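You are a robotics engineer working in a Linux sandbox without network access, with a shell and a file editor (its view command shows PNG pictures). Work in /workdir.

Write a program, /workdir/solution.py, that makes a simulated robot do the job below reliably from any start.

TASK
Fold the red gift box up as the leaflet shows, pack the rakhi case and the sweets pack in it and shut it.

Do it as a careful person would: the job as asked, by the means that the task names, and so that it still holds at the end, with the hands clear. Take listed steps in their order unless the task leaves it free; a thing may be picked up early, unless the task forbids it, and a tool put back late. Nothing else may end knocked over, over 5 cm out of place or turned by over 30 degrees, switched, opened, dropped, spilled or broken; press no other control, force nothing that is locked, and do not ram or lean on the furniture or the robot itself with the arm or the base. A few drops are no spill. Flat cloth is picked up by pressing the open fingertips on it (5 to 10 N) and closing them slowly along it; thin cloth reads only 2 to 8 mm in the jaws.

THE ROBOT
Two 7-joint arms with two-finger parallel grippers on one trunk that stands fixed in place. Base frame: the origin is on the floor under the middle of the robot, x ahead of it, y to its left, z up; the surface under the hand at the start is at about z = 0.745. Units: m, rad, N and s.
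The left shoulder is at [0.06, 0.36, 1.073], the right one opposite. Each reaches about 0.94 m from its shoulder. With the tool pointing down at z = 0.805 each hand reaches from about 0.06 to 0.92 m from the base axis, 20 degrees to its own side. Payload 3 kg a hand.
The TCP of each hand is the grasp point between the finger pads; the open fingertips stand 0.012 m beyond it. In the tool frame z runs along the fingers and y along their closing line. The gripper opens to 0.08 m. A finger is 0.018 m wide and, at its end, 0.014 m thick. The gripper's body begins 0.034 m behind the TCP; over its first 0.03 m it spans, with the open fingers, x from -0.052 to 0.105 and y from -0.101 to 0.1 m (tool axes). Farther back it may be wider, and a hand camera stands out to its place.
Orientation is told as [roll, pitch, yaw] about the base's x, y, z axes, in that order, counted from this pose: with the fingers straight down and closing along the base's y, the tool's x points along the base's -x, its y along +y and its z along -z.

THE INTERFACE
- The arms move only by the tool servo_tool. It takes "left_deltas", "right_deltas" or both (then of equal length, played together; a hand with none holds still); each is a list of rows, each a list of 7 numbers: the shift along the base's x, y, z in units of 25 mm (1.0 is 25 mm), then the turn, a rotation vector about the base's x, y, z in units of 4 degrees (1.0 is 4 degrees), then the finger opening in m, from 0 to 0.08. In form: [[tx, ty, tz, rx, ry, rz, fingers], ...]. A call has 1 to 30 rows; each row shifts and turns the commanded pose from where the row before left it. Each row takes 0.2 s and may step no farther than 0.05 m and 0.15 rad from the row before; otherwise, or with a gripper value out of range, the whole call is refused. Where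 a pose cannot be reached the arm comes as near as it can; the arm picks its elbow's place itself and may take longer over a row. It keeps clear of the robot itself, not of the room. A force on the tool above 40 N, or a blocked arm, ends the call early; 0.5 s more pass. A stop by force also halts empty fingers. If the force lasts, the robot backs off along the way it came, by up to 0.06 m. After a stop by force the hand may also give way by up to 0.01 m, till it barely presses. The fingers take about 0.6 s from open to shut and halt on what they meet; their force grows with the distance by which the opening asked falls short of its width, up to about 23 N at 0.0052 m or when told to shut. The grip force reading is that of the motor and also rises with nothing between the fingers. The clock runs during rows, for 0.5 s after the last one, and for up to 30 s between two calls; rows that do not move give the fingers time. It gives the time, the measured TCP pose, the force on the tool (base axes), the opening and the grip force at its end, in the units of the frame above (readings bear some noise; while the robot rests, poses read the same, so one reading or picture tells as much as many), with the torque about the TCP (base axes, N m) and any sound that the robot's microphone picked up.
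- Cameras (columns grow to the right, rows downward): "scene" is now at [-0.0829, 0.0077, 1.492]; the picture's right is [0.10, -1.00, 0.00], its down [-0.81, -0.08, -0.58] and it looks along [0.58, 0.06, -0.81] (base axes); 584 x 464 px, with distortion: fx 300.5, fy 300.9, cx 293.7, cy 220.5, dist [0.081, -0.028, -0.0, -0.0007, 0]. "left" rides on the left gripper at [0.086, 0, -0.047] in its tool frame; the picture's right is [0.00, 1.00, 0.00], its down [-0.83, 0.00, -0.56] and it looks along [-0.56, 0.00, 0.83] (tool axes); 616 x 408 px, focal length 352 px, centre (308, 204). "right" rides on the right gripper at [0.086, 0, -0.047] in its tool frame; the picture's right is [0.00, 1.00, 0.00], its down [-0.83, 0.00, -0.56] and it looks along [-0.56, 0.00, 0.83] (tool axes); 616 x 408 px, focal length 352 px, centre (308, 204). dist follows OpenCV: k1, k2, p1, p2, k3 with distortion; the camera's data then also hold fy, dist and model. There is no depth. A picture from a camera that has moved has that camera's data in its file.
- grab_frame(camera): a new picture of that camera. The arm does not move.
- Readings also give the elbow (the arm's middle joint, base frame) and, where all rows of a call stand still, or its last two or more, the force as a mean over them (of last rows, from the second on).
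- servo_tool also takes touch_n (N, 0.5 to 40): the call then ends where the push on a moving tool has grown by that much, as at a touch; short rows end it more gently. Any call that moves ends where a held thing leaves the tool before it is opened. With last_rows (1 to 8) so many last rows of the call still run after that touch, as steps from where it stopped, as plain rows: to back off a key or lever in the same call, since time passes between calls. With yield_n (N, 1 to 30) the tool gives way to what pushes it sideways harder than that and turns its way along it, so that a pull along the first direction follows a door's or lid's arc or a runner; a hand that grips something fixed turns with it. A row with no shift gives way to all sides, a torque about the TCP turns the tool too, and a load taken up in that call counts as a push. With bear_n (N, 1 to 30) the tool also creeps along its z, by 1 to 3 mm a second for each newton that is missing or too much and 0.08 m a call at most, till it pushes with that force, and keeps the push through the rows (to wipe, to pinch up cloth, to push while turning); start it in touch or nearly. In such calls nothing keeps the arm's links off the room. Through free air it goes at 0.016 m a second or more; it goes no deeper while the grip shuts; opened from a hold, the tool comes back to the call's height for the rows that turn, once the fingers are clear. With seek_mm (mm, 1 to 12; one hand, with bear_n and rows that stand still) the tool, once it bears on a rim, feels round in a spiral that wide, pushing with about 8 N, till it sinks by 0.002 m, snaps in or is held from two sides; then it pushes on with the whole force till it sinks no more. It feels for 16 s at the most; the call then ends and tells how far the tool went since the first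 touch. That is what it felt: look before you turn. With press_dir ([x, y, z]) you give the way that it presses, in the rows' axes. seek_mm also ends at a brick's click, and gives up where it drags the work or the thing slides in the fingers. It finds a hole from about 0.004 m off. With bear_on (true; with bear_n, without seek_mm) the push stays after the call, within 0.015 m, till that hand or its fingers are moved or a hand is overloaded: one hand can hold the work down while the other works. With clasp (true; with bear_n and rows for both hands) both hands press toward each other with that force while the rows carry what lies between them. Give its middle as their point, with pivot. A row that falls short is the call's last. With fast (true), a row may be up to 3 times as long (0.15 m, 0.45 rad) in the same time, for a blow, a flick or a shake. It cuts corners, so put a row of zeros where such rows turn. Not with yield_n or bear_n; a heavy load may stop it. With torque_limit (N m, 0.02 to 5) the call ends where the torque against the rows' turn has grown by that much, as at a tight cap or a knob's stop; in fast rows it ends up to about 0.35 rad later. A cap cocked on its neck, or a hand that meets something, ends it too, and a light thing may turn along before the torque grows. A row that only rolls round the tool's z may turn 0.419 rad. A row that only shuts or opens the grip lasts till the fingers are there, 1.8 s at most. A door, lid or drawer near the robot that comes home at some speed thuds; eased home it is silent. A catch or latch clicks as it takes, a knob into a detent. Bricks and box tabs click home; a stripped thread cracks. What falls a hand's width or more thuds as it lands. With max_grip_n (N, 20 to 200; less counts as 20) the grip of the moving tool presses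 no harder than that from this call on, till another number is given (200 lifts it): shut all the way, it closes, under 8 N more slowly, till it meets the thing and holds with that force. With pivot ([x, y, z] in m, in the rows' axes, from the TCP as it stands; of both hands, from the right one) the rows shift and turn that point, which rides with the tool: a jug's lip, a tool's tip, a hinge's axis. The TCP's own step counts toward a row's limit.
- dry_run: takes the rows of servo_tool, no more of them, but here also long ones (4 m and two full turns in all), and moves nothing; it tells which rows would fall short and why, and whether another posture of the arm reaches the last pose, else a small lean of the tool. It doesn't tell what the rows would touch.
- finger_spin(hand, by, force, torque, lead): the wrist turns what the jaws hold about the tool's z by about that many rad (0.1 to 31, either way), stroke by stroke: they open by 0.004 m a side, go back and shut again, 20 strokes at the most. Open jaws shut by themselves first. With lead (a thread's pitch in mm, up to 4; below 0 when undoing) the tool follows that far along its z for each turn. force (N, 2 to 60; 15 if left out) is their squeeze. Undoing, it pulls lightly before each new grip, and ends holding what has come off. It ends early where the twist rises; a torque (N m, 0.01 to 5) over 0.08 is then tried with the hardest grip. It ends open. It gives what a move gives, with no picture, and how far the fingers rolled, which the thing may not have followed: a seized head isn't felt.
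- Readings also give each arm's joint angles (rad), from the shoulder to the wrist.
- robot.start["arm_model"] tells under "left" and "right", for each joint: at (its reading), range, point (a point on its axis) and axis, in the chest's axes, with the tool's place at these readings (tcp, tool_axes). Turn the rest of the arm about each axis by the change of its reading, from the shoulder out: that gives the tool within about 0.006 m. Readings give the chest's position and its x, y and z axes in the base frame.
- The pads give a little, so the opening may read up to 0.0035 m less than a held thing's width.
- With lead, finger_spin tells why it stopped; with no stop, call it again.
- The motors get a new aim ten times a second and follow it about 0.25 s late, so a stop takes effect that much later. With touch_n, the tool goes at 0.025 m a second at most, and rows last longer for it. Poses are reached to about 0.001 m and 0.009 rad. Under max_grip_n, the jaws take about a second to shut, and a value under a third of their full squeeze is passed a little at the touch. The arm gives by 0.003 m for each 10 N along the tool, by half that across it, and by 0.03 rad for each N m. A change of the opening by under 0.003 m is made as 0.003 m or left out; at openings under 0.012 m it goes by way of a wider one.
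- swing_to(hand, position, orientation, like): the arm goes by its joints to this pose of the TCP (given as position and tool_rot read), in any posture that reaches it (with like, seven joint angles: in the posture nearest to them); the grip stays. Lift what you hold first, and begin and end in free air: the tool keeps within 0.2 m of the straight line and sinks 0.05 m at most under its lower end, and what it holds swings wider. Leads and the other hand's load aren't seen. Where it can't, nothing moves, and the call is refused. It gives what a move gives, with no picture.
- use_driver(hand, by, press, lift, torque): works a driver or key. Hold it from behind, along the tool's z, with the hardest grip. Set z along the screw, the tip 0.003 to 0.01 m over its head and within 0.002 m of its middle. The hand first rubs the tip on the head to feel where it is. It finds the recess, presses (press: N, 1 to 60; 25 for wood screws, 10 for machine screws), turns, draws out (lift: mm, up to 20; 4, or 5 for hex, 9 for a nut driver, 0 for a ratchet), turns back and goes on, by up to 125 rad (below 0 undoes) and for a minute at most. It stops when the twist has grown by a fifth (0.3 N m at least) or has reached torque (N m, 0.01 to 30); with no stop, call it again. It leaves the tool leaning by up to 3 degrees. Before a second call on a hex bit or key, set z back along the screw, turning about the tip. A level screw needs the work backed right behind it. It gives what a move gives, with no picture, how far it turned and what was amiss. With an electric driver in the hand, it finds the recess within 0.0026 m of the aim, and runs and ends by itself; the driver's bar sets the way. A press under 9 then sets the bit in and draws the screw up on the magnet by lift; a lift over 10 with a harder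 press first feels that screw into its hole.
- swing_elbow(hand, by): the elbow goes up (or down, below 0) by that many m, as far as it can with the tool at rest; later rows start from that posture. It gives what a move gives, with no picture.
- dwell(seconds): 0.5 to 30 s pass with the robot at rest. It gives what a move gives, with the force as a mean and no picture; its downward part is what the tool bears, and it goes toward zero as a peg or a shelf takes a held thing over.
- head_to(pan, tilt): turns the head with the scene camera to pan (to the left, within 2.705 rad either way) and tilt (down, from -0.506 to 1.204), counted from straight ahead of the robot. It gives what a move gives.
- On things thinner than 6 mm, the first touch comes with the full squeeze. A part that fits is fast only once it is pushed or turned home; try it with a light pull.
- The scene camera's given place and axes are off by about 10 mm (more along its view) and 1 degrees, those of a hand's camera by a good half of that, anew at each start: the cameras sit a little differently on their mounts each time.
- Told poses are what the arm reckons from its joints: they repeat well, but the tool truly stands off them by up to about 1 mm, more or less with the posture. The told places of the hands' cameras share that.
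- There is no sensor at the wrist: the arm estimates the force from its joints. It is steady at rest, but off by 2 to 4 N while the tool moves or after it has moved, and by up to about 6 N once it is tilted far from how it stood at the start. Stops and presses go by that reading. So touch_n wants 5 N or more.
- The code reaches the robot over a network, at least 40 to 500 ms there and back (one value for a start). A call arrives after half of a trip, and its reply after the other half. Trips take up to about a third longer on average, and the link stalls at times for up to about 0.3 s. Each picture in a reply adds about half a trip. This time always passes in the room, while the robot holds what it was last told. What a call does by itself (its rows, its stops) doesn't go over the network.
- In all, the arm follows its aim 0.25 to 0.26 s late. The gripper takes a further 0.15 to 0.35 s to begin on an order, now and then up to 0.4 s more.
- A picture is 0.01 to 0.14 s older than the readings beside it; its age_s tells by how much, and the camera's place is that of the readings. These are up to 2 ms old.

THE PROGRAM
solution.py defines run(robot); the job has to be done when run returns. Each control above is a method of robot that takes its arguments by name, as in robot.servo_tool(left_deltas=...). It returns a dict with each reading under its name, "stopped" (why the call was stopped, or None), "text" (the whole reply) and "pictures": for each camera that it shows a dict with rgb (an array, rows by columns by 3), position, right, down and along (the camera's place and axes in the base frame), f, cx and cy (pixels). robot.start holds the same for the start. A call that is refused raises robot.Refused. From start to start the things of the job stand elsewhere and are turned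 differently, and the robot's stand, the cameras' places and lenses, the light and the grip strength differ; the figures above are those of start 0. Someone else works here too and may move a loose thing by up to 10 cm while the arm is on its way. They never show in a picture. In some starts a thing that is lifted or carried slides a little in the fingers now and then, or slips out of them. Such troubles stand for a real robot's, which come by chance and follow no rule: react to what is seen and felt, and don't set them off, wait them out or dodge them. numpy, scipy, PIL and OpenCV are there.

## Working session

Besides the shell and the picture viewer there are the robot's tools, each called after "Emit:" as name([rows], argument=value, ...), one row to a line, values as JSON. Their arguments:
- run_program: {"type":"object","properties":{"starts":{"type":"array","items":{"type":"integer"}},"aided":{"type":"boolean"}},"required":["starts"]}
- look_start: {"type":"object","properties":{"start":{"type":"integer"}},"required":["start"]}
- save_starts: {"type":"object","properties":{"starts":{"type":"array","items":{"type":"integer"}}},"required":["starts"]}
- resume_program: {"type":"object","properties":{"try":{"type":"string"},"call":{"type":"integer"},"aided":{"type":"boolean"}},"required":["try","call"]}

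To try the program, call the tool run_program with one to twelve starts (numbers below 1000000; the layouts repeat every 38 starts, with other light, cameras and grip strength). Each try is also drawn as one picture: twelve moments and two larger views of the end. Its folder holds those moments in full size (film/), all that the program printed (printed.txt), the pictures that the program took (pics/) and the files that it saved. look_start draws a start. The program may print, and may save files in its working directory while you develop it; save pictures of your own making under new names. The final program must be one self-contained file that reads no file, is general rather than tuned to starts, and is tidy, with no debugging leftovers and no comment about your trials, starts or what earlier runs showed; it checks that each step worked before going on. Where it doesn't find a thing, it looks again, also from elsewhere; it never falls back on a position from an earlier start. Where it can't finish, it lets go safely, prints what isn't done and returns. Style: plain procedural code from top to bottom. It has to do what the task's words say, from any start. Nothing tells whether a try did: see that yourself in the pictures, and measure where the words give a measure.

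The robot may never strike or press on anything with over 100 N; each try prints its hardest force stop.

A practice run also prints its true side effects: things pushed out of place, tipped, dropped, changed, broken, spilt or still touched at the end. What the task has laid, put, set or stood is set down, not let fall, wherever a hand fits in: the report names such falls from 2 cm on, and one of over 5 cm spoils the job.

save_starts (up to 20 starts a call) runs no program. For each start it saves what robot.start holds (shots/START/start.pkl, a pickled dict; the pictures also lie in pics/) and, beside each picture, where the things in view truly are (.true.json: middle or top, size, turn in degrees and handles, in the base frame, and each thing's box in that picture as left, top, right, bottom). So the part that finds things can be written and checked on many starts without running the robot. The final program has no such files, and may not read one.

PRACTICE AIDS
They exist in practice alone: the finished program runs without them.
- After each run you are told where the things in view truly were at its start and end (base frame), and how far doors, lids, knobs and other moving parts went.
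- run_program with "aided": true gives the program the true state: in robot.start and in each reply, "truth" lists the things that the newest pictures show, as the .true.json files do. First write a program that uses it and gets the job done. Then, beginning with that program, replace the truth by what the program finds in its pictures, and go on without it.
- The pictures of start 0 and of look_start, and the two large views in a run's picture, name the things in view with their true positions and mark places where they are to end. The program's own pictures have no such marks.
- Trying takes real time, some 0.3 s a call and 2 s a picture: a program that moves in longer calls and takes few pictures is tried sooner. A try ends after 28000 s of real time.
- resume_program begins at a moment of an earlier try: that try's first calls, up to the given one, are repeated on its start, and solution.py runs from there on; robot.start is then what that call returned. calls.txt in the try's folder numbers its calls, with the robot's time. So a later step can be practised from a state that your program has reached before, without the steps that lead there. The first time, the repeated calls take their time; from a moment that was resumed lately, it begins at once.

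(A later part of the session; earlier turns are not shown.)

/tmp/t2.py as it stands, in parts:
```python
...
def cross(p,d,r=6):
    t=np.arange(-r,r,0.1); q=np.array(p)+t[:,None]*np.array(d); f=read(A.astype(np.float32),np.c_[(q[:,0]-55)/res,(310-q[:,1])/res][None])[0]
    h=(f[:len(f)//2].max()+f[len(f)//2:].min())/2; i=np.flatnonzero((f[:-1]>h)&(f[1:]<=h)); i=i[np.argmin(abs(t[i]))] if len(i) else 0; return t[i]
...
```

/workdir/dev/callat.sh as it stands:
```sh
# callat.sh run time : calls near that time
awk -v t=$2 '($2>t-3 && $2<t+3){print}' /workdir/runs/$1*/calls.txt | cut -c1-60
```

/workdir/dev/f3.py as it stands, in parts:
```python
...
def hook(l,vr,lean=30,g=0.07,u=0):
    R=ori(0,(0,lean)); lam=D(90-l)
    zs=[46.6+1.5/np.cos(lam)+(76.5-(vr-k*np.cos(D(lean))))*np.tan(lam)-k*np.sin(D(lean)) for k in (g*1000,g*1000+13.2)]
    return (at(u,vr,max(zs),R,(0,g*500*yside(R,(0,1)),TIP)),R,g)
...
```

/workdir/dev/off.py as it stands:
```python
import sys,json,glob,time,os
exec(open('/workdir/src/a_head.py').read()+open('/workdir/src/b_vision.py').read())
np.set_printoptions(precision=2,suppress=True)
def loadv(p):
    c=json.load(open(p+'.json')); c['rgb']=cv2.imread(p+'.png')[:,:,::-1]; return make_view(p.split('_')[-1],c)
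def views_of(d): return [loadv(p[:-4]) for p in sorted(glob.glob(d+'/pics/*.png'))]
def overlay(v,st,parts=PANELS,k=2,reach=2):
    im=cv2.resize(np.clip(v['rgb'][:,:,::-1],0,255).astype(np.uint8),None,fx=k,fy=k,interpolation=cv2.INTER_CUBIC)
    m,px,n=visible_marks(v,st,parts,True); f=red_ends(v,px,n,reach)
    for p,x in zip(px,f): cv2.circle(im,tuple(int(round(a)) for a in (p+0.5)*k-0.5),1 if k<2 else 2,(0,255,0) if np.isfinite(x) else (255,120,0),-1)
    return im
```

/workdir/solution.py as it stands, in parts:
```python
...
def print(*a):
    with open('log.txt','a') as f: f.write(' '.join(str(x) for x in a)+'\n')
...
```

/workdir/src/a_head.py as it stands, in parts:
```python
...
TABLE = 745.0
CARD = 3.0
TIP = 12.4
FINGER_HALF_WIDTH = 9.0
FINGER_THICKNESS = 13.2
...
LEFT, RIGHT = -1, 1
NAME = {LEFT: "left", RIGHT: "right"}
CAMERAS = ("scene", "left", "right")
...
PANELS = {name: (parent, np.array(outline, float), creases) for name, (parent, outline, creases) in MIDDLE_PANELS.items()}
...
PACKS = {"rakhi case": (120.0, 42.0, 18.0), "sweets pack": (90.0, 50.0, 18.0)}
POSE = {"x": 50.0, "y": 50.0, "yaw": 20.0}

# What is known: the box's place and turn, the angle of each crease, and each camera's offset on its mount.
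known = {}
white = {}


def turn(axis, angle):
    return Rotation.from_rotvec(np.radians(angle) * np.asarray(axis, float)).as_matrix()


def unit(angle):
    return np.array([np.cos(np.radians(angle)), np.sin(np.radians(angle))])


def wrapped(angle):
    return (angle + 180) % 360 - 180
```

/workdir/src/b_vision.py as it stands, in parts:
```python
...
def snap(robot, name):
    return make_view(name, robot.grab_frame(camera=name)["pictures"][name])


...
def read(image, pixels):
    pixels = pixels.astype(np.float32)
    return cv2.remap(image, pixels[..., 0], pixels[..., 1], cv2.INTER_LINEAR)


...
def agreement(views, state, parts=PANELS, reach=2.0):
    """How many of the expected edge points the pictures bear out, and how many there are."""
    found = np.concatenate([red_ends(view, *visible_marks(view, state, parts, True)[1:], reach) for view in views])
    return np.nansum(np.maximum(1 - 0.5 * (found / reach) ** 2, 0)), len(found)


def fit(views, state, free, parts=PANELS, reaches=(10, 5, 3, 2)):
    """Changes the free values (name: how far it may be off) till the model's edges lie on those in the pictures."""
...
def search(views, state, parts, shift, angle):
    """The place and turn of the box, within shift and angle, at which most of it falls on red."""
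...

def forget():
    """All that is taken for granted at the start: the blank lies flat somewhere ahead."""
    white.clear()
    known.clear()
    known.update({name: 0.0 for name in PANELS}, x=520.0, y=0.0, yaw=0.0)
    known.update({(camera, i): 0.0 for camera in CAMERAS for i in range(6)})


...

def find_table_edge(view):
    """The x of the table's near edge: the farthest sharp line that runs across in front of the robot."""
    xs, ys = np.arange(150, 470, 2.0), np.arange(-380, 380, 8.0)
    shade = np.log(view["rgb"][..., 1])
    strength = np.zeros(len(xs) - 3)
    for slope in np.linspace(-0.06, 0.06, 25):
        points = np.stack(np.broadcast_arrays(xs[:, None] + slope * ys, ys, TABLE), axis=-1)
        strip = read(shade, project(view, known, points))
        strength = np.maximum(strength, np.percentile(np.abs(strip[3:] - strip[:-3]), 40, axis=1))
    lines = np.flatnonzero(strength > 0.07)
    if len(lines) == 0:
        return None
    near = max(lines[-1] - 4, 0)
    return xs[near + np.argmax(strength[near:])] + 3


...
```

```bash
cd /workdir/src; python3 - <<'E'
s=open('b_vision.py').read()
a=s.index('def forget():'); b=s.index('def find_table_edge')
s=s[:a]+'''def with_children(*names):
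    family = list(names)
    for name, (parent, _, _) in PANELS.items():
        if parent in family and name not in family:
            family.append(name)
    return family


def scan(views, state, crease, low, high):
    """The state with the crease at the angle, between low and high, that the pictures bear out best."""
    parts = with_children(crease) if crease in ("back wall", "lid") else [crease]
    angles = np.arange(low, high + 1, 1.0 if len(parts) > 1 else 2.5)
    scores = [agreement(views, {**state, crease: angle}, parts) for angle in angles]
    best = int(np.argmax([found - 0.3 * expected for found, expected in scores]))
    return fit(views, {**state, crease: angles[best]}, {crease: 3.0}, parts, reaches=(3, 2))


def locate(views, changed):
    """Updates the box's pose and angles; changed gives the range of each crease that has just been worked.

    Returns the share of the expected edges that are seen."""
    unsure = with_children(*changed)
    steady = [name for name in PANELS if name not in unsure]
    state = fit(views, known, POSE, steady, reaches=(14, 7, 3))
    for crease, (low, high) in changed.items():
        state = scan(views, state, crease, low, high)
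    bent = {name: 1.5 for name in PANELS if state[name] != 0}
    state = fit(views, state, {**POSE, **bent}, reaches=(3, 2))
    found, expected = agreement(views, state)
    if found > max(0.45 * expected, 40):
        known.update(state)
    return found / max(expected, 90)


def mount_errors(*cameras):
    return {(camera, i): (6.0 if i < 3 else 0.6) * (2 if camera == "scene" else 1) for camera in cameras for i in range(6)}


def find_blank(view):
    """The flat blank's rough pose in the head's picture, or None. Its ends look much alike, so both are tried."""
    first = search([view], {**known, "x": 520.0, "y": 0.0, "yaw": 0.0}, PANELS, 320, 180)
    lid_end = 126 * unit(first["yaw"] + 90)
    second = {**first, "x": first["x"] + lid_end[0], "y": first["y"] + lid_end[1], "yaw": wrapped(first["yaw"] + 180)}
    fits = [fit([view], search([view], state, PANELS, 50, 14), {**POSE, **mount_errors("scene")}, reaches=(6, 4, 3, 2))
            for state in (first, second)]
    scores = [agreement([view], state, reach=1.5) for state in fits]
    best = int(scores[1][0] > scores[0][0])
    return fits[best] if scores[best][0] > max(0.6 * scores[best][1], 80) else None


'''+s[b:]
open('b_vision.py','w').write(s)
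s=open('a_head.py').read()
s=s.replace('''# What is known: the box's place and turn, the angle of each crease, and each camera's offset on its mount.
known = {}
white = {}
''','''LID_PARTS = ("lid", "flap", "left wing", "right wing")
TRAVEL_HEIGHT = 190.0
STIFFNESS = 2.6

known = {}    # the box's x, y and yaw, the angle of each crease, the table's edge, each camera's offset on its mount
white = {}    # each camera's colour of the pale table
aim = {}      # the pose that each hand was last told
reading = {}  # the robot's last readings
''')
open('a_head.py','w').write(s)
E
cat > c_motion.py <<'E'
# ---------------------------------------------------------------- moving

def in_base(u, v, z):
    return turn(Z, known["yaw"]) @ (u, v, z) + (known["x"], known["y"], TABLE)


def in_box(point):
    return (point - (known["x"], known["y"], TABLE)) @ turn(Z, known["yaw"])


def upright(camera):
    """Tool axes with the fingers straight down and the hand's camera standing out in this direction."""
    return turn(Z, camera) @ np.diag([1.0, -1.0, -1.0])


def over(x, y, z, camera, opening=80):
    """The pose with the fingertips at height z over this place on the table."""
    return np.array([x, y, TABLE + z + TIP]), upright(camera), opening


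def pose(u, v, z, camera, opening=0, toward=0, lean=0, edge=0):
    """The pose with the fingertips at this point of the box frame and the hand's top leaning toward a direction.

    The point meant lies on the fingertips' end face, by edge from their middle in that direction."""
    direction = np.append(unit(known["yaw"] + toward), 0)
    tilt = turn(np.cross(Z, direction), lean)
    axes = tilt @ upright(known["yaw"] + camera)
    return in_base(u, v, z) - edge * tilt @ direction - TIP * axes[:, 2], axes, opening


def shifted(start, u=0, v=0, z=0, opening=None):
    return start[0] + turn(Z, known["yaw"]) @ (u, v, z), start[1], start[2] if opening is None else opening


def swung(start, point, toward, angle):
    """The pose after tipping toward a direction about a level axis through this point of the box frame."""
    tilt, centre = turn(np.cross(Z, np.append(unit(known["yaw"] + toward), 0)), angle), in_base(*point)
    return centre + tilt @ (start[0] - centre), tilt @ start[1], start[2]


def outward(hand):
    """The direction in the box frame that points to this hand's own side while the lid lies away from the robot."""
    return 90 - 90 * hand


def measured(hand):
    axes = Rotation.from_euler("xyz", reading[NAME[hand] + "_tool_rot"]).as_matrix() @ upright(180)
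    return 1000 * np.array(reading[NAME[hand] + "_position"]), axes


def width(hand):
    return 1000 * reading[NAME[hand] + "_gripper_width"]


def move(robot, paths, step=40, swing=8, rest=0, touch=None):
    """Takes the hands together through their poses, at step mm and swing degrees a row, and holds for rest rows.

    Returns whether a touch of so many newtons ended the move; any other stop is an error."""
    rows, now = {hand: [] for hand in paths}, {hand: aim[hand] for hand in paths}
    for index in range(max(map(len, paths.values()))):
        goals = {hand: path[min(index, len(path) - 1)] for hand, path in paths.items()}
        shifts = {hand: goals[hand][0] - now[hand][0] for hand in paths}
        turns = {hand: Rotation.from_matrix(goals[hand][1] @ now[hand][1].T).as_rotvec(degrees=True) for hand in paths}
        count = max(1, *(int(np.ceil(max(np.linalg.norm(shifts[hand]) / step, np.linalg.norm(turns[hand]) / swing))) for hand in paths))
        for hand in paths:
            rows[hand] += [[*(shifts[hand] / count / 25).tolist(), *(turns[hand] / count / 4).tolist(), goals[hand][2] / 1000]] * count
        now = goals
    for hand in paths:
        rows[hand] += [[0.0] * 6 + rows[hand][-1][6:]] * rest
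    options = {} if touch is None else {"touch_n": touch}
    for first in range(0, max(map(len, rows.values())), 30):
        reading.update(robot.servo_tool(**{NAME[hand] + "_deltas": rows[hand][first:first + 30] for hand in paths}, **options))
        if reading["stopped"] or "out of reach" in reading["text"]:
            for hand in aim if reading["stopped"] else paths:
                aim[hand] = (*measured(hand), rows[hand][min(first + 29, len(rows[hand]) - 1)][6] * 1000 if hand in paths else aim[hand][2])
            if touch is not None and "touch" in (reading["stopped"] or ""):
                return True
            raise RuntimeError(reading["stopped"] or "a hand could not reach its place")
    aim.update(now)
    return False


def wait(robot, seconds):
    reading.update(robot.dwell(seconds=seconds))


def jaws(robot, hand, opening):
    move(robot, {hand: [shifted(aim[hand], opening=opening)]}, rest=3)


def wrist_turn(hand, axes):
    """The camera's direction, counted so that the wrist can go straight from one such value to another."""
    middle = 180 + 70 * hand
    return middle + wrapped(np.degrees(np.arctan2(axes[1, 0], axes[0, 0])) - middle)


def travel(robot, goals):
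    """Takes the hands straight up, across at a safe height and down to their goals."""
    paths = {}
    for hand, goal in goals.items():
        start = aim[hand]
        high = [(np.append(end[0][:2], max(end[0][2], TABLE + TRAVEL_HEIGHT + TIP)), end[1], end[2]) for end in (start, goal)]
        halfway = (high[0][0] + high[1][0]) / 2, upright((wrist_turn(hand, start[1]) + wrist_turn(hand, goal[1])) / 2), goal[2]
        paths[hand] = [high[0], halfway, high[1], goal]
    move(robot, paths, step=45)


def aside(hand):
    return over(450, -360 * hand, 290, 180 + 90 * hand)


def lookout(hand, v):
    """Where this hand's camera sees the box from its own side, with this part of the box in the middle."""
    x, y, _ = in_base(0, v, 0)
    return over(min(x, 640), y - 140 * hand, 240, 180 + 90 * hand)


def press(robot, hand, force):
    """From a light touch, presses down so hard. The arm gives forward as it does, which is allowed for."""
    depth = force / STIFFNESS
    move(robot, {hand: [(aim[hand][0] - (0.3 * depth, 0, depth), *aim[hand][1:])]}, step=3, rest=1)


def lift_off(robot, hand):
    """Takes the load off a pressing hand slowly and raises it clear of the box."""
    start = measured(hand)[0], *aim[hand][1:]
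    move(robot, {hand: [shifted(start, z=8)]}, step=4)
    move(robot, {hand: [shifted(start, z=max(TABLE + TRAVEL_HEIGHT - start[0][2], 10))]}, step=25)


def let_go(robot):
    """Opens what is gripped and takes both hands up and to their sides."""
    for hand in NAME:
        aim[hand] = (*measured(hand), min(max(width(hand) + 14 * (width(hand) > 2), 0), 80))
    move(robot, {hand: [aim[hand]] for hand in NAME}, rest=3)
    move(robot, {hand: [shifted(aim[hand], z=25)] for hand in NAME}, step=6)
    travel(robot, {hand: aside(hand) for hand in NAME})


# ---------------------------------------------------------------- keeping track of the box

def survey(robot, changed=None, hands=(LEFT, RIGHT), v=50):
    """Measures the box with the hands' cameras. If it is not where it was, the head's camera looks for it."""
    changed = changed or {}
    for attempt in range(3):
        travel(robot, {hand: lookout(hand, v) for hand in hands})
        views = [snap(robot, NAME[hand]) for hand in hands]
        if locate(views, changed) > 0.45:
            return
        before = dict(known)
        known.update(search(views, known, PANELS, 50, 14))
        if locate(views, changed) > 0.45:
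            return
        known.update(before)
        if len(hands) < 2:
            break
        travel(robot, {hand: aside(hand) for hand in hands})
        known.update(search([snap(robot, camera) for camera in CAMERAS], known, PANELS, 150, 40 + 140 * attempt))
    raise RuntimeError("the box does not look as it should")


def glance(robot, hand, parts=PANELS, state=None):
    """Refines the box's pose from where this hand hovers; tells whether the box is still where it was."""
    views = [snap(robot, NAME[hand])]
    state = fit(views, {**known, **(state or {})}, {"x": 2.0, "y": 2.0, "yaw": 0.5}, parts, reaches=(12, 6, 3))
    found, expected = agreement(views, state, parts, reach=4)
    if expected < 25:
        return True
    if found < 0.35 * expected:
        return False
    known.update({key: state[key] for key in POSE})
    return True


def approach(robot, hand, goal, height=90):
    """Brings the hand to this height over goal(), a pose that follows the box, with the other hand out of its way."""
    for attempt in range(3):
        x, y, _ = in_base(0, 50, 0)
        travel(robot, {hand: shifted(goal(), z=height), -hand: over(min(x, 600), y + 260 * hand, 240, 180 - 90 * hand)})
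        if glance(robot, hand):
            return
        survey(robot)


def pin(robot, hand, goal, force=27):
    """Holds the box down on the table with this hand's fingertips."""
    approach(robot, hand, goal)
    move(robot, {hand: [shifted(goal(), z=12)]}, step=20)
    move(robot, {hand: [goal()]}, step=4)
    press(robot, hand, force)


def pinch(robot, hand, goal, thickness):
    """Takes a standing wall of the box between the jaws."""
    approach(robot, hand, goal)
    move(robot, {hand: [shifted(goal(), z=45)]}, step=20)
    if move(robot, {hand: [shifted(goal(), z=15)]}, step=5, touch=9):
        raise RuntimeError("a finger came down on the wall")
    move(robot, {hand: [goal()]}, step=8)
    jaws(robot, hand, 0)
    if not thickness - 2.5 < width(hand) < thickness + 4:
        raise RuntimeError("the wall is not between the jaws")


def release(robot, hand):
    jaws(robot, hand, 30)
    move(robot, {hand: [shifted(aim[hand], z=60)]}, step=15)


E
cat > d_steps.py <<'E'
# ---------------------------------------------------------------- getting ready

def look_around(robot):
    """Finds the blank and the table's edge and, from many views of the blank, how each camera sits on its mount."""
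    for attempt in range(3):
        reading.update(robot.head_to(pan=(0, 0.25, -0.25)[attempt], tilt=0.95))
        travel(robot, {hand: aside(hand) for hand in NAME})
        views = [snap(robot, "scene")]
        rough = find_blank(views[0])
        if rough is None:
            continue
        known.update({key: rough[key] for key in POSE})
        x, y, _ = in_base(0, 60, 0)
        for hand in NAME:
            for camera in (180 + 10 * hand, 180 + 90 * hand, 180 + 160 * hand):
                out = 165 * unit(camera)
                travel(robot, {hand: over(min(x + out[0], 620), y + out[1], 250, camera)})
                views.append(snap(robot, NAME[hand]))
            travel(robot, {hand: aside(hand)})
        state = fit(views, search(views[1:], known, PANELS, 60, 10), {**POSE, **mount_errors(*CAMERAS)},
                    reaches=(24, 16, 10, 6, 4, 3, 2))
        if all(found > 0.55 * expected for found, expected in (agreement([view], state) for view in views)):
            known.update(state)
            known["edge"] = find_table_edge(views[0])
            if known["edge"] is not None:
                return
    raise RuntimeError("the blank or the table's edge cannot be found")


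def seek_pack(robot, hand, name):
    """Looks for a pack on the table with the head's camera and then with the hands'."""
    travel(robot, {side: aside(side) for side in NAME})
    for camera in ("scene", NAME[hand], NAME[-hand]):
        place = find_pack(snap(robot, camera), name)
        if place is not None:
            return place
    for x, y in ((380, 420), (560, 420), (560, 150), (380, 150)):
        travel(robot, {hand: over(x, -y * hand, 290, 180 + 90 * hand)})
        place = find_pack(snap(robot, NAME[hand]), name)
        if place is not None:
            return place
    raise RuntimeError(f"the {name} cannot be found")


def pick(robot, hand, name, place=None):
    """Grips a pack across its width, gently, and raises it just off the table."""
    across = PACKS[name][1]
    for attempt in range(6):
        place = seek_pack(robot, hand, name) if place is None else place
        middle = 180 + 45 * hand
        camera = middle + wrapped(2 * (place[2] - middle)) / 2
        back = 35 * unit(camera)
        travel(robot, {hand: over(place[0] + back[0], place[1] + back[1], 110, camera)})
        place = find_pack(snap(robot, NAME[hand]), name)
        if place is None:
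            continue
        camera += wrapped(2 * (place[2] - camera)) / 2
        move(robot, {hand: [over(place[0], place[1], 60, camera)]}, step=20)
        again = find_pack(snap(robot, NAME[hand]), name)
        if again is None or np.linalg.norm(again[:2] - place[:2]) > 6:
            place = again
            continue
        move(robot, {hand: [over(place[0], place[1], 30, camera)]}, step=10)
        if not move(robot, {hand: [over(place[0], place[1], PACK_GRIP, camera)]}, step=5, touch=8):
            jaws(robot, hand, across - 4)
            if across - 3.2 < width(hand) < across + 3:
                move(robot, {hand: [shifted(aim[hand], z=8)]}, step=4)
                return
        jaws(robot, hand, 80)
        place = None
    raise RuntimeError(f"the {name} cannot be gripped")


def carry(robot, hand, name, path, step=14):
    """Carries a pack along a path; tells whether it is still in the jaws."""
    across = PACKS[name][1]
    try:
        move(robot, {hand: [(place, axes, across - 4) for place, axes, _ in path]}, step=step, swing=5)
    except RuntimeError:
        if width(hand) > across - 3.2:
            raise
    return width(hand) > across - 3.2


def clear_table(robot):
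    """Sets each pack down far out on its own side, unless it lies there already."""
    for name, hand in OWNER.items():
        for attempt in range(5):
            place = seek_pack(robot, hand, name)
            if -hand * place[1] > 345 and place[0] < known["edge"] + 200:
                break
            pick(robot, hand, name, place)
            spot = (known["edge"] + 120, -375 * hand)
            if carry(robot, hand, name, [over(*spot, PACK_GRIP + 8, 180)]):
                move(robot, {hand: [shifted(aim[hand], z=-8)]}, step=4, touch=8)
            jaws(robot, hand, 80)
        else:
            raise RuntimeError(f"the {name} cannot be moved out of the way")


def sliding(start, centre, x, y, angle):
    """The poses that slide the box by x and y and turn it by an angle about its centre, from a hand's hold on it."""
    return [(centre + share * np.array([x, y, 0]) + turn(Z, share * angle) @ (start[0] - centre),
             turn(Z, share * angle) @ start[1], start[2]) for share in np.linspace(0, 1, 9)[1:]]


def square_up(robot):
    """Slides the blank under the fingertips till it lies straight ahead, lid away, near the table's edge."""
    goal = np.array([max(known["edge"] + 165, 460) + 55, 0])
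    for attempt in range(7):
        angle = wrapped(-90 - known["yaw"])
        if abs(angle) < 5 and np.linalg.norm(in_base(0, 55, 0)[:2] - goal) < 15:
            return
        angle = np.clip(angle, -85, 85)
        camera = 250 - angle / 2 - known["yaw"]
        pin(robot, RIGHT, lambda: pose(0, 55, CARD, camera, 80), force=16)
        centre = in_base(0, 55, 0)
        move(robot, {RIGHT: sliding(aim[RIGHT], centre, *(goal - centre[:2]), angle)}, step=10, swing=3, rest=1)
        lift_off(robot, RIGHT)
        known["yaw"] = wrapped(known["yaw"] + angle)
        known["x"], known["y"] = goal - 55 * unit(known["yaw"] + 90)
        survey(robot)
    raise RuntimeError("the blank does not slide into place")


# ---------------------------------------------------------------- folding the tray

def crease_side(robot, side):
    """Gives a side its first bend: one hand holds it down, and a rubber pad lifts the blank by its other edge."""
    other = NAME[-side] + " side"
    pin(robot, side, lambda: pose(99 * side, 0, CARD, outward(side), 80, outward(side), 21, FINGER_HALF_WIDTH), force=23)
    length = 163 + 45 * np.cos(np.radians(known[other]))

    def lifter(angle, gap):
        reach, height = (length + gap) * unit(angle)
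        return pose(side * (81.5 - reach), 0, height - 0.2, -90, 44, outward(-side), 5, 22)

    travel(robot, {-side: shifted(lifter(0, 8), z=70)})
    move(robot, {-side: [shifted(lifter(0, 8), z=12)]}, step=20)
    move(robot, {-side: [lifter(0, 5), lifter(0, -3.5), lifter(0, -3.5)]}, step=3)
    arc = [lifter(angle, -3.5) for angle in np.linspace(0, 30, 11)]
    move(robot, {-side: arc}, step=8, rest=20)
    move(robot, {-side: arc[::-1][:-1] + [lifter(2, 12)]}, step=11)
    move(robot, {-side: [shifted(aim[-side], z=60)]})
    lift_off(robot, side)
    survey(robot, {"left side": (0, 30), "right side": (0, 30)})


def pusher(hinge, out, length, angle):
    """Shut fingertips behind a panel of this length that has risen by this angle. Its crease passes through hinge,
    and flat it pointed in the direction out. While it is low they lean in under its edge and bear against it."""
    lean = np.interp(angle, (12, 30, 150, 178), (10, 19, 19, 8))
    overlap = np.interp(angle, (20, 30, 75), (4, 4.5, 9))
    squeeze = np.interp(angle, (10, 15, 30, 75), (2, 3, 3, 0))
    if angle < 90 - lean:
        tip = (length - squeeze) * unit(angle) - overlap * unit(90 - lean)
    else:
        tip = (length - overlap) * unit(angle)
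    reach, height = tip + CARD / 2 * (unit(angle - 90) + (0, 1))
    return pose(*(hinge + reach * unit(out)), max(height, 18 * np.sin(np.radians(lean))), out, 0, out, lean, -FINGER_HALF_WIDTH)


def fold(robot, hand, hinge, out, length, start, top, seconds, lid_held=False):
    """Folds a panel from the angle start to the angle top and holds it there, as card springs back by nearly half."""
    first = max(start - 25, 10)
    angles = [first] + [angle for angle in (15, 20, 30, 45, 60, 75, 90, 105, 120, 135, 150, 165) if first < angle < top] + [top]
    travel(robot, {hand: shifted(pusher(hinge, out, length, first), *(8 * unit(out)), 90)})
    if not (glance(robot, hand, LID_PARTS, {"back wall": 0, "lid": 0}) if lid_held else glance(robot, hand)):
        raise RuntimeError("the box has moved")
    path = [pusher(hinge, out, length, angle) for angle in angles]
    move(robot, {hand: [shifted(path[0], *(8 * unit(out)), 12)]}, step=20)
    move(robot, {hand: [shifted(path[0], *(6 * unit(out)))]}, step=4)
    move(robot, {hand: path}, step=6)
    wait(robot, seconds)
    move(robot, {hand: [pusher(hinge, out, length, angle) for angle in np.linspace(top, 0.42 * top, 7)[1:]]}, step=12)
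    move(robot, {hand: [shifted(aim[hand], *(15 * unit(out)), 60)]})


def hold_floor(robot, hand, u):
    pin(robot, hand, lambda: pose(u * hand, 0, CARD, outward(hand), 80))


def raise_sides(robot):
    """Leaflet step 2."""
    for attempt in range(5):
        side = RIGHT if known["right side"] <= known["left side"] else LEFT
        if known[NAME[side] + " side"] > 8:
            break
        crease_side(robot, side)
    for side in (RIGHT, LEFT):
        name, top = NAME[side] + " side", 146
        for attempt in range(4):
            if known[name] > 81:
                break
            if known[name] > 50:
                top = min(top + (86 - known[name]) / 0.6, 160)
            hold_floor(robot, -side, 45)
            fold(robot, side, (81.5 * side, 0), outward(side), 45, known[name], top, 7)
            lift_off(robot, -side)
            survey(robot, {name: (0, 105), NAME[side] + " front ear": (-45, 10), NAME[side] + " back ear": (-45, 10)})
        if known[name] < 75:
            raise RuntimeError(f"the {name} does not stay up")


def ear_pusher(side, end, angle, slope):
    """Shut fingertips behind the front (end -1) or back (end 1) ear at this angle; its side stands at slope."""
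    inward, along = 33 * unit(90 - angle) + CARD / 2 * unit(180 - angle)
    u, z = (81.5, CARD / 2) + 41 * unit(slope) + inward * unit(slope + 90)
    u += FINGER_HALF_WIDTH * np.clip(unit(angle)[0] / 0.35, -1, 1) - 1.8
    v = 73 + along + FINGER_THICKNESS * np.clip(unit(angle)[1] / 0.35, -1, 1)
    rise = np.interp(angle, (45, 70, 105, 130), (0, 4, 4, 0))
    return pose(side * u, end * v, z - 10 + rise, outward(side), 0, outward(side), 10)


def fold_ear(robot, side, end, top):
    """Sweeps an ear round its upright crease to the angle top and back."""
    start = known[f"{NAME[side]} {'front' if end < 0 else 'back'} ear"] - 22
    slope = min(known[NAME[side] + " side"], 84)
    travel(robot, {side: shifted(ear_pusher(side, end, start, slope), z=60)})
    if not glance(robot, side):
        raise RuntimeError("the box has moved")
    move(robot, {side: [shifted(ear_pusher(side, end, start, slope), z=22)]}, step=20)
    move(robot, {side: [ear_pusher(side, end, angle, slope) for angle in np.linspace(start, top, 15)]}, step=8)
    wait(robot, 2)
    back = [ear_pusher(side, end, angle, slope) for angle in np.linspace(top, 65, 7)[1:]]
    move(robot, {side: back + [shifted(back[-1], z=50)]}, step=15)


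def straighten_side(robot, side):
    """Pushes a side upright again; folding its ears presses it outward."""
    path = [pusher((81.5 * side, 0), outward(side), 45, angle) for angle in (55, 70, 85, 94, 85, 70, 55)]
    travel(robot, {side: shifted(path[0], z=40)})
    move(robot, {side: path + [shifted(path[0], z=40)]}, step=8)


def turn_ears_in(robot):
    """Leaflet step 3."""
    for side in (LEFT, RIGHT):
        wall = NAME[side] + " side"
        ears = {1: NAME[side] + " back ear", -1: NAME[side] + " front ear"}
        for top in (158, 168, 174, None):
            open_ends = [end for end in ears if known[ears[end]] < 81]
            if not open_ends or top is None:
                break
            hold_floor(robot, -side, 55)
            for end in open_ends:
                fold_ear(robot, side, end, top)
                known[ears[end]] = 85
                survey(robot, {wall: (60, 95), ears[end]: (-30, 115)}, hands=(side,))
            straighten_side(robot, side)
            lift_off(robot, -side)
            survey(robot, {wall: (60, 95), **{ear: (-30, 115) for ear in ears.values()}})
        if min(known[ear] for ear in ears.values()) < 75:
            raise RuntimeError(f"the {NAME[side]} ears do not stay in")


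E
cat > e_run.py <<'E'
STEPS = [
    ("finding the blank", look_around),
    ("making room", clear_table),
    ("laying the blank straight", square_up),
    ("raising the sides", raise_sides),
    ("turning the ears in", turn_ears_in),
]


def run(robot):
    reading.update(robot.start)
    known.update({name: 0.0 for name in PANELS}, x=0.0, y=0.0, yaw=0.0)
    known.update({(camera, i): 0.0 for camera in CAMERAS for i in range(6)})
    for hand in NAME:
        aim[hand] = (*measured(hand), width(hand))
    for index, (what, step) in enumerate(STEPS):
        try:
            step(robot)
        except (RuntimeError, robot.Refused) as trouble:
            print(f"Stopped while {what}: {trouble}. Not done: {', '.join(name for name, _ in STEPS[index:])}.")
            let_go(robot)
            return
E
python3 - <<'E'
s=open('a_head.py').read()
s=s.replace('POSE = ','OWNER = {"rakhi case": LEFT, "sweets pack": RIGHT}\nPACK_GRIP = 6.0\nPOSE = ',1)
open('a_head.py','w').write(s)
E
cat > /workdir/dev/hook.py <<'E'


# ======== dev hook
import time as _time, inspect as _ins
np.set_printoptions(suppress=True,precision=1,linewidth=200)
def log(*a):
    with open('log.txt','a') as f: f.write(' '.join(str(x) for x in a)+'\n')
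_SH={'left side':'LS','right side':'RS','left front ear':'LFE','right front ear':'RFE','left back ear':'LBE','right back ear':'RBE','front wall':'FW','wall top':'WT','inner wall':'IW','back wall':'BW','lid':'LID','left wing':'LW','right wing':'RW','flap':'FL'}
_T={}; _N=[0]; _last={}; _seen={}
def _take(r):
    t=r.get('truth')
    if t is None: return
    for x in (t['things'] if isinstance(t,dict) else t):
        n=x['name'].replace('red gift box ','').replace('lid wing','wing').replace('lid flap','flap'); _T[n]=x; _seen[n]=_N[0]
class _Rb:
    def __init__(s,r): s.r=r; s.start=r.start; s.Refused=r.Refused
    def __getattr__(s,n):
        def f(**k):
            r=getattr(s.r,n)(**k); _N[0]+=1; _take(r)
            if n!='grab_frame':
                if r.get('stopped'): log('   STOP',_who(),r['stopped'][:150])
                for l in r['text'].split('\n'):
                    if l.split(':')[0] not in s.start and not any(w in l for w in ('mean','still pressing','stops so far','joints allow')): log('   NOTE',_who(),l[:200])
            return r
        return f
def _who(): return '<'.join([f.function for f in _ins.stack(0) if not f.function.startswith('_') and f.function not in ('f','move','run','<module>','<lambda>','<listcomp>')][:2])
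def _true():
    ch=[]
    for n,s in _SH.items():
        if n in _T and abs(_T[n]['now']-_last.get(n,0))>1.5: ch.append('%s=%.0f'%(s,_T[n]['now'])); _last[n]=_T[n]['now']
    return ' '.join(ch)
def _perr():
    b=_T.get('red gift box')
    if not b: return ''
    return 'box(%.0f,%.0f,%.0f) err(%.1f,%.1f,%.1f)'%(known['x'],known['y'],known['yaw'],known['x']-1000*b['centre'][0],known['y']-1000*b['centre'][1],wrapped(known['yaw']-b['yaw']))+(' TILT%d'%b['tilt'] if b['tilt'] else '')
_move=move
def move(robot,paths,**k):
    try: return _move(robot,paths,**k)
    finally:
        w=_who()
        if any(x in w for x in VERBOSE) and not w.startswith('travel'):
            o=''
            for h in paths:
                p,R=measured(h); o+=' %s%s F%s w%.1f'%(NAME[h][0],in_box(p+TIP*R[:,2]),np.array(reading[NAME[h]+'_force'])@turn(Z,known['yaw']),width(h))
            log('  #%d'%_N[0],w.split('<')[0],o,_true())
_locate=locate
def locate(views,changed):
    t=_time.time(); r=_locate(views,changed)
    log('#%d t=%.0f'%(_N[0],reading['time_s']),_who().split('<')[-1],'ok=%.2f'%r,_perr(),' '.join('%s=%.0f'%(s,known[n])+('/%.0f'%_T[n]['now'] if n in _T and _N[0]-_seen[n]<3 else '') for n,s in _SH.items() if n in changed or (n in _T and _N[0]-_seen[n]<3 and abs(_T[n]['now']-known[n])>3)),'%.1fs'%(_time.time()-t)); return r
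_glance=glance
def glance(robot,hand,*a,**k):
    b=np.array([known[x] for x in POSE]); r=_glance(robot,hand,*a,**k); d=np.array([known[x] for x in POSE])-b
    if not r or abs(d).max()>1.2 or 'glance' in VERBOSE: log('  #%d glance'%_N[0],_who(),r,d,_perr())
    return r
_find_pack=find_pack
def find_pack(view,name,*a,**k):
    p=_find_pack(view,name,*a,**k); t=_T.get(name)
    if p is None or 'pack' in VERBOSE: log('  #%d pack'%_N[0],view['name'],name,p,(p[:2]-1000*np.array(t['centre'][:2])) if t and p is not None else '')
    return p
_run=run
def run(robot):
    rb=_Rb(robot); _take(robot.start); all_steps=list(STEPS)
    def wrap(i,fn):
        def _g(r):
            if RESUME and i==FIRST:
                known.update(RESUME[0]); white.update({k:np.array(v) for k,v in RESUME[1].items()}); aim.update({h:(np.array(a[0]),np.array(a[1]),a[2]) for h,a in RESUME[2].items()}); _N[0]=RESUME[3]
            log('== step',i,fn.__name__,'t=%.0f call=%d'%(reading['time_s'],_N[0]))
            with open('states.txt','a') as f: f.write(repr((i,({k:(None if v is None else float(v)) for k,v in known.items()},{k:v.tolist() for k,v in white.items()},{h:(a[0].tolist(),a[1].tolist(),float(a[2])) for h,a in aim.items()},_N[0])))+'\n')
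            if i>LAST: raise SystemExit
            try: return fn(r)
            except Exception as e: log('FAIL',repr(e)); raise
        return _g
    STEPS[:]=[(n,wrap(i,f)) for i,(n,f) in enumerate(all_steps+[('end',lambda r:None)])][FIRST:]
    try:
        if 'left_position' not in robot.start: rb.start=robot.dwell(seconds=0.5)
        _run(rb)
    except SystemExit: pass
    log('END',_perr(),' '.join('%s=%.0f'%(s,_T[n]['now']) for n,s in _SH.items() if n in _T),'edge',known.get('edge'))
E
cat > /workdir/dev/mk.py <<'E'
"""mk.py [first last rundir-prefix] [-v a,b]  -> solution.py with dev hook;  mk.py final -> plain"""
import sys,glob
a=sys.argv[1:]; V=[]
if '-v' in a: i=a.index('-v'); V=a[i+1].split(','); a=a[:i]
src=''.join(open(f).read() for f in sorted(glob.glob('/workdir/src/?_*.py')))
if a!=['final']:
    first,last=(int(a[0]),int(a[1])) if a else (0,99); res=None
    if first:
        d=glob.glob('/workdir/runs/'+a[2]+'*')[0]; res=[eval(l)[1] for l in open(d+'/states.txt') if eval(l)[0]==first][0]; print('resume',d.split('/')[-1],'call',res[3])
    src+=f'\n\nFIRST,LAST,VERBOSE={first},{last},{V}\nRESUME={res!r}\n'+open('/workdir/dev/hook.py').read()
compile(src,'solution.py','exec'); open('/workdir/solution.py','w').write(src)
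E
cat > /workdir/dev/lg.sh <<'E'
cd /workdir; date; n=$(ls runs | tail -1 | cut -c1-3); for d in runs/${2:-$n}_*; do echo "##### $d"; sed -E 's/  +/ /g; s/\[ /[/g' $d/log.txt | cut -c1-${1:-220}; cat $d/printed.txt | head -20; done
E
cd /workdir; sed -i "s/^def loadv/def forget():\n    white.clear(); known.clear(); known.update({n:0.0 for n in PANELS},x=0.0,y=0.0,yaw=0.0); known.update({(c,i):0.0 for c in CAMERAS for i in range(6)})\ndef loadv/" dev/off.py
python3 dev/mk.py 0 3 -v crease_side,fold,square_up,pack,glance,pick,carry; python3 -c "
exec(open('/workdir/dev/off.py').read())
for s in (3,16,26,28,7,30):
    forget(); st=find_blank(loadv(f'shots/{s}/pics/000_scene')); print(s,st and [round(st[k]) for k in POSE])
"
```

```text
3 [690, 82, 117]
16 [585, 37, 125]
26 [486, 15, -86]
28 [455, -33, -122]
7 [528, -1, -97]
30 [481, -107, -63]
```

Emit:
run_program(starts=[16], aided=true)

```text
start 16: the program ran to its end; ended at 283 s after 139 calls; force stops 0; side effects: none; picture: runs/049_start16/film.png
truly, at the start (base frame, m): red gift box middle [0.588, 0.028, 0.746], turned 124.0 degrees; rakhi case middle [0.54, 0.318, 0.754], turned -112.0 degrees; red gift box inside top [0.586, 0.027, 0.748], turned 124.0 degrees; sweets pack middle [0.51, -0.196, 0.754], turned 36.0 degrees; red gift box left back ear middle [0.565, -0.114, 0.746], turned to 0.0 degrees (shut 90.0, open 0.0); red gift box left lid wing middle [0.479, -0.161, 0.746], turned to 0.0 degrees (shut 90.0, open 0.0); orange t-shirt middle [0.721, 0.454, 0.777], its own corners (two of the hem, then the upper outer ends) [[0.642, 0.45, 0.746], [0.714, 0.458, 0.746], [0.77, 0.356, 0.746], [0.666, 0.531, 0.746]], the middle of its top edge [0.805, 0.432, 0.75], 20%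 lying open; red gift box right front ear middle [0.613, 0.171, 0.746], turned to -0.0 degrees (shut 90.0, open 0.0); red gift box left side middle [0.647, -0.058, 0.746], turned to 0.0 degrees (shut 90.0, open 0.0); red gift box right side middle [0.529, 0.114, 0.746], turned to 0.0 degrees (shut 90.0, open 0.0); red gift box back wall middle [0.506, -0.029, 0.746], turned to -0.0 degrees (shut 90.0, open 0.0); red gift box lid middle [0.428, -0.082, 0.746], turned to 0.0 degrees (shut 90.0, open 0.0); red gift box left front ear middle [0.731, -0.001, 0.746], turned to -0.0 degrees (shut 90.0, open 0.0); red gift box wall top middle [0.691, 0.098, 0.746], turned to -0.0 degrees (shut 90.0, open 0.0); red gift box inner wall middle [0.712, 0.113, 0.746], turned to 0.0 degrees (shut 90.0, open 0.0); red gift box lid flap middle [0.354, -0.132, 0.746], turned to 0.0 degrees (shut 90.0, open 0.0)
truly, at the end (base frame, m): red gift box middle [0.502, 0.033, 0.747], turned -157.0 degrees; rakhi case middle [0.418, 0.375, 0.754], turned 0.0 degrees; red gift box inside top [0.502, 0.031, 0.748], turned -157.0 degrees; sweets pack middle [0.418, -0.375, 0.754], turned 0.0 degrees; red gift box right lid wing middle [0.492, -0.185, 0.747], turned to 0.0 degrees (shut 90.0, open 0.0); red gift box inner wall middle [0.443, 0.171, 0.747], turned to -0.0 degrees (shut 90.0, open 0.0); red gift box lid flap middle [0.612, -0.228, 0.746], turned to 0.0 degrees (shut 90.0, open 0.0); red gift box wall top middle [0.453, 0.148, 0.747], turned to 0.0 degrees (shut 90.0, open 0.0); red gift box left front ear middle [0.558, 0.167, 0.747], turned to 0.0 degrees (shut 90.0, open 0.0); red gift box front wall middle [0.463, 0.124, 0.747], turned to 0.0 degrees (shut 90.0, open 0.0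); red gift box lid middle [0.577, -0.145, 0.746], turned to -0.0 degrees (shut 90.0, open 0.0); orange t-shirt middle [0.721, 0.454, 0.777], its own corners (two of the hem, then the upper outer ends) [[0.642, 0.45, 0.746], [0.714, 0.458, 0.746], [0.77, 0.356, 0.746], [0.666, 0.531, 0.746]], the middle of its top edge [0.805, 0.432, 0.75], 20% lying open; red gift box right back ear middle [0.444, -0.099, 0.747], turned to 0.0 degrees (shut 90.0, open 0.0); red gift box right front ear middle [0.366, 0.086, 0.747], turned to 0.0 degrees (shut 90.0, open 0.0); red gift box back wall middle [0.54, -0.059, 0.747], turned to 0.0 degrees (shut 90.0, open 0.0); red gift box left side middle [0.598, 0.073, 0.747], turned to 0.0 degrees (shut 90.0, open 0.0)
truly, parts that move: red gift box left back ear turns from 90 (shut) to 0 (open) degrees: 0 at the start, 0 to 0.1 on the way, 0.1 at the end; red gift box left lid wing turns from 90 (shut) to 0 (open) degrees: 0 at the start, 0 to 0 on the way, 0 at the end; red gift box right front ear turns from 90 (shut) to 0 (open) degrees: -0 at the start, -0 to -0 on the way, 0 at the end; red gift box left side turns from 90 (shut) to 0 (open) degrees: 0 at the start, 0 to 0 on the way, 0 at the end; red gift box right side turns from 90 (shut) to 0 (open) degrees: 0 at the start, 0 to 0 on the way, 0 at the end; red gift box back wall turns from 90 (shut) to 0 (open) degrees: -0 at the start, -0 to -0 on the way, 0 at the end; red gift box lid turns from 90 (shut) to 0 (open) degrees: 0 at the start, 0 to 0 on the way, -0 at the end; red gift box left front ear turns from 90 (shut) to 0 (open) degrees: -0 at the start, -0 to -0 on the way, 0 at the end
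Stopped while laying the blank straight: stopped in row 8 (right hand): the arm was blocked; the commanded pose is now the measured one. Not done: laying the blank straight, raising the sides, turning the ears in, end.
```

```bash
bash /workdir/dev/lg.sh
```

```text
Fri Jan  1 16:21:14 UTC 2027
##### runs/049_start16
== step 0 look_around t=0 call=0
== step 1 clear_table t=40 call=17
 #19 pack scene rakhi case [540.1 320.2 67.9] [0.1 2.2]
 #21 pack left rakhi case [539.1 316.9 67.9] [-0.9 -1.1]
 #22 pick l[265.3 -123.8 60.9] F[0.6 2. 1.6] w79.9 
 #23 pack left rakhi case [539.4 317.2 68. ] [-0.6 -0.8]
 #24 pick l[265.7 -123.8 30.8] F[-0.2 1.3 0.9] w79.9 
 #25 pick l[265.8 -124.3 7. ] F[0.5 0.5 0.6] w79.9 
 #26 jaws l[265.9 -124.3 6.7] F[0.3 0.9 0.4] w40.9 
 #27 pick l[266.1 -124.5 14.2] F[-0. 0.9 0.8] w40.9 
 #28 carry l[381.6 -57.7 14. ] F[0.7 0.1 1.2] w40.9 
 #32 pack scene rakhi case [418.5 376.1 2.4] [0.5 1.1]
 #34 pack scene sweets pack [512.8 -196.4 33. ] [2.8 -0.4]
 #36 pack right sweets pack [509.8 -195.2 35.7] [-0.2 0.8]
 #37 pick r[-139.8 189.7 60.1] F[-1.5 1.2 -0.7] w79.9 
 #38 pack right sweets pack [509.6 -194.9 35.8] [-0.4 1.1]
 #39 pick r[-139.6 189.7 30.8] F[-1.6 1.4 0.7] w79.9 
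 #40 pick r[-139.8 189.9 5.8] F[-1.1 1.2 0.1] w79.9 
 #41 jaws r[-139.8 189.9 6. ] F[-1.1 1.2 0.4] w49.1 
 #42 pick r[-139.9 190.1 14.4] F[-1.6 1.9 -1.7] w49.1 
 #43 carry r[-236.2 366.9 14.4] F[0.7 1.3 -1. ] w49.1 
 #47 pack scene sweets pack [420.5 -377.1 -1.7] [2.5 -2.1]
== step 2 square_up t=101 call=47
 #49 glance glance<approach True [0.7 -0.1 -0.2] box(587,27,124) err(-0.6,-0.5,0.3)
 #50 pin r[-0.8 56.4 14.8] F[-1.8 1.2 -0.6] w79.9 
 #51 pin r[-0.2 56.7 3.1] F[-1.5 2.5 2.6] w79.9 
 #54 square_up r[15.6 72.2 2.9] F[2.1 0.9 14.9] w79.7 
 #55 lift_off r[15.5 74.1 10.2] F[-0.2 1. -0.4] w79.9 
 #56 lift_off r[15.9 73.9 176.7] F[-1. 1.6 0.1] w79.9 
#59 t=127 survey ok=0.02 box(492,48,-151) err(-72.9,15.0,67.3) 0.1s
#59 t=127 survey ok=0.02 box(542,10,-165) err(-22.9,-22.5,53.3) 0.1s
#66 t=137 survey ok=0.14 box(544,35,156) err(-21.1,2.5,14.0) 0.1s
#66 t=137 survey ok=0.90 box(564,33,143) err(-1.3,-0.2,0.5) 0.1s
 #68 glance glance<approach True [0.8 0.3 -0.1] box(564,33,142) err(-0.5,0.1,0.4)
 #69 pin r[0.9 56.1 14.8] F[0. 1.3 0.4] w79.9 
 #70 pin r[-0.1 56.4 3.1] F[0.2 2.2 1.4] w79.9 
 #73 square_up r[15.8 54.3 3. ] F[1.8 1.8 11.6] w79.7 
 #74 lift_off r[16. 55.6 10.2] F[1.3 1.8 -0.4] w79.9 
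 #75 lift_off r[16.1 55.3 176.6] F[-0. 2.6 -1.6] w79.9 
#78 t=163 survey ok=0.01 box(479,37,-133) err(-69.5,1.2,71.4) 0.1s
#78 t=163 survey ok=0.03 box(529,-0,-147) err(-19.5,-36.3,57.4) 0.1s
#85 t=173 survey ok=0.08 box(534,25,174) err(-14.1,-11.3,18.0) 0.1s
#85 t=173 survey ok=0.94 box(547,36,156) err(-0.8,-0.2,0.3) 0.1s
 #87 glance glance<approach True [0.7 0.3 -0. ] box(548,36,156) err(-0.0,0.1,0.3)
 #88 pin r[0.6 55.7 15.8] F[-1.1 2.3 -0.1] w79.9 
 #89 pin r[0.4 55.8 3.4] F[1.2 1.7 2.4] w79.9 
 #92 square_up r[12.6 44.9 2.9] F[2.3 2. 12.9] w79.9 
 #93 lift_off r[12.7 45.4 10.5] F[0.9 1.9 0.1] w79.9 
 #94 lift_off r[12.8 45.2 177.4] F[0.4 2. -0.3] w79.9 
#97 t=200 survey ok=0.04 box(471,26,-119) err(-60.2,-14.6,67.3) 0.1s
#97 t=200 survey ok=0.05 box(521,6,-133) err(-10.2,-35.4,53.3) 0.1s
#104 t=210 survey ok=0.09 box(512,30,-172) err(-19.2,-11.0,13.9) 0.1s
#104 t=210 survey ok=0.94 box(530,41,174) err(-0.9,-0.4,0.4) 0.1s
 #106 glance glance<approach True [0.1 -0.3 0.1] box(530,40,175) err(-0.8,-0.7,0.6)
 #107 pin r[0. 55.3 15.5] F[0.4 2.9 -0.3] w79.9 
 #108 pin r[-0.2 55.2 3.8] F[1.2 1.9 0.5] w79.9 
 #111 square_up r[5.8 41.3 2.9] F[1.2 2.6 13.5] w79.9 
 #112 lift_off r[5.2 41.3 11.2] F[0.4 0.8 -0.8] w79.9 
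 #113 lift_off r[5.3 41.7 178.2] F[2.4 2.3 -1.2] w79.9 
#116 t=236 survey ok=0.02 box(465,10,-100) err(-50.1,-29.1,70.6) 0.1s
#116 t=236 survey ok=0.04 box(515,14,-114) err(-0.1,-24.9,56.6) 0.1s
 NOTE travel<survey the right forearm leant on something, up to 12 N
#123 t=246 survey ok=0.09 box(510,22,-154) err(-5.5,-16.6,17.2) 0.1s
#123 t=246 survey ok=0.95 box(514,39,-170) err(-0.8,-0.4,0.5) 0.1s
 #125 glance glance<approach True [-0.4 -0.1 0.2] box(514,38,-170) err(-1.2,-0.5,0.7)
 #126 pin r[0.7 54.8 15.7] F[1.4 1. 0.2] w79.9 
 #127 pin r[0.6 55.1 3.5] F[0.7 0.6 -1. ] w79.9 
 #130 square_up r[1.2 39.3 3. ] F[3. 2.9 12.4] w79.9 
 #131 lift_off r[1.9 40.3 11.2] F[0.5 0.6 0.5] w79.9 
 #132 lift_off r[2.3 40. 178. ] F[2.8 1.9 -1.9] w79.9 
#135 t=273 survey ok=0.06 box(464,-0,-90) err(-38.0,-33.1,67.2) 0.1s
#135 t=273 survey ok=0.04 box(514,4,-104) err(12.0,-29.0,53.2) 0.1s
 STOP travel<survey stopped in row 8 (right hand): the arm was blocked; the commanded pose is now the measured one
 NOTE travel<survey the right forearm leant on something, up to 41 N
 NOTE travel<survey stopped in row 8 (right hand): the arm was blocked; the commanded pose is now the measured one
FAIL RuntimeError('stopped in row 8 (right hand): the arm was blocked; the commanded pose is now the measured one')
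 NOTE let_go the right forearm leant on something, up to 19 N
 NOTE let_go the right forearm leant on something, up to 22 N
 NOTE travel<let_go the right forearm leant on something, up to 17 N
END box(464,-0,-90) err(-38.0,-33.1,67.2) LS=0 RS=0 LFE=0 RFE=0 LBE=0 RBE=0 FW=0 WT=0 IW=-0 BW=0 LID=-0 LW=0 RW=0 FL=0 edge 299.0
Stopped while laying the blank straight: stopped in row 8 (right hand): the arm was blocked; the commanded pose is now the measured one. Not done: laying the blank straight, raising the sides, turning the ears in, end.
```

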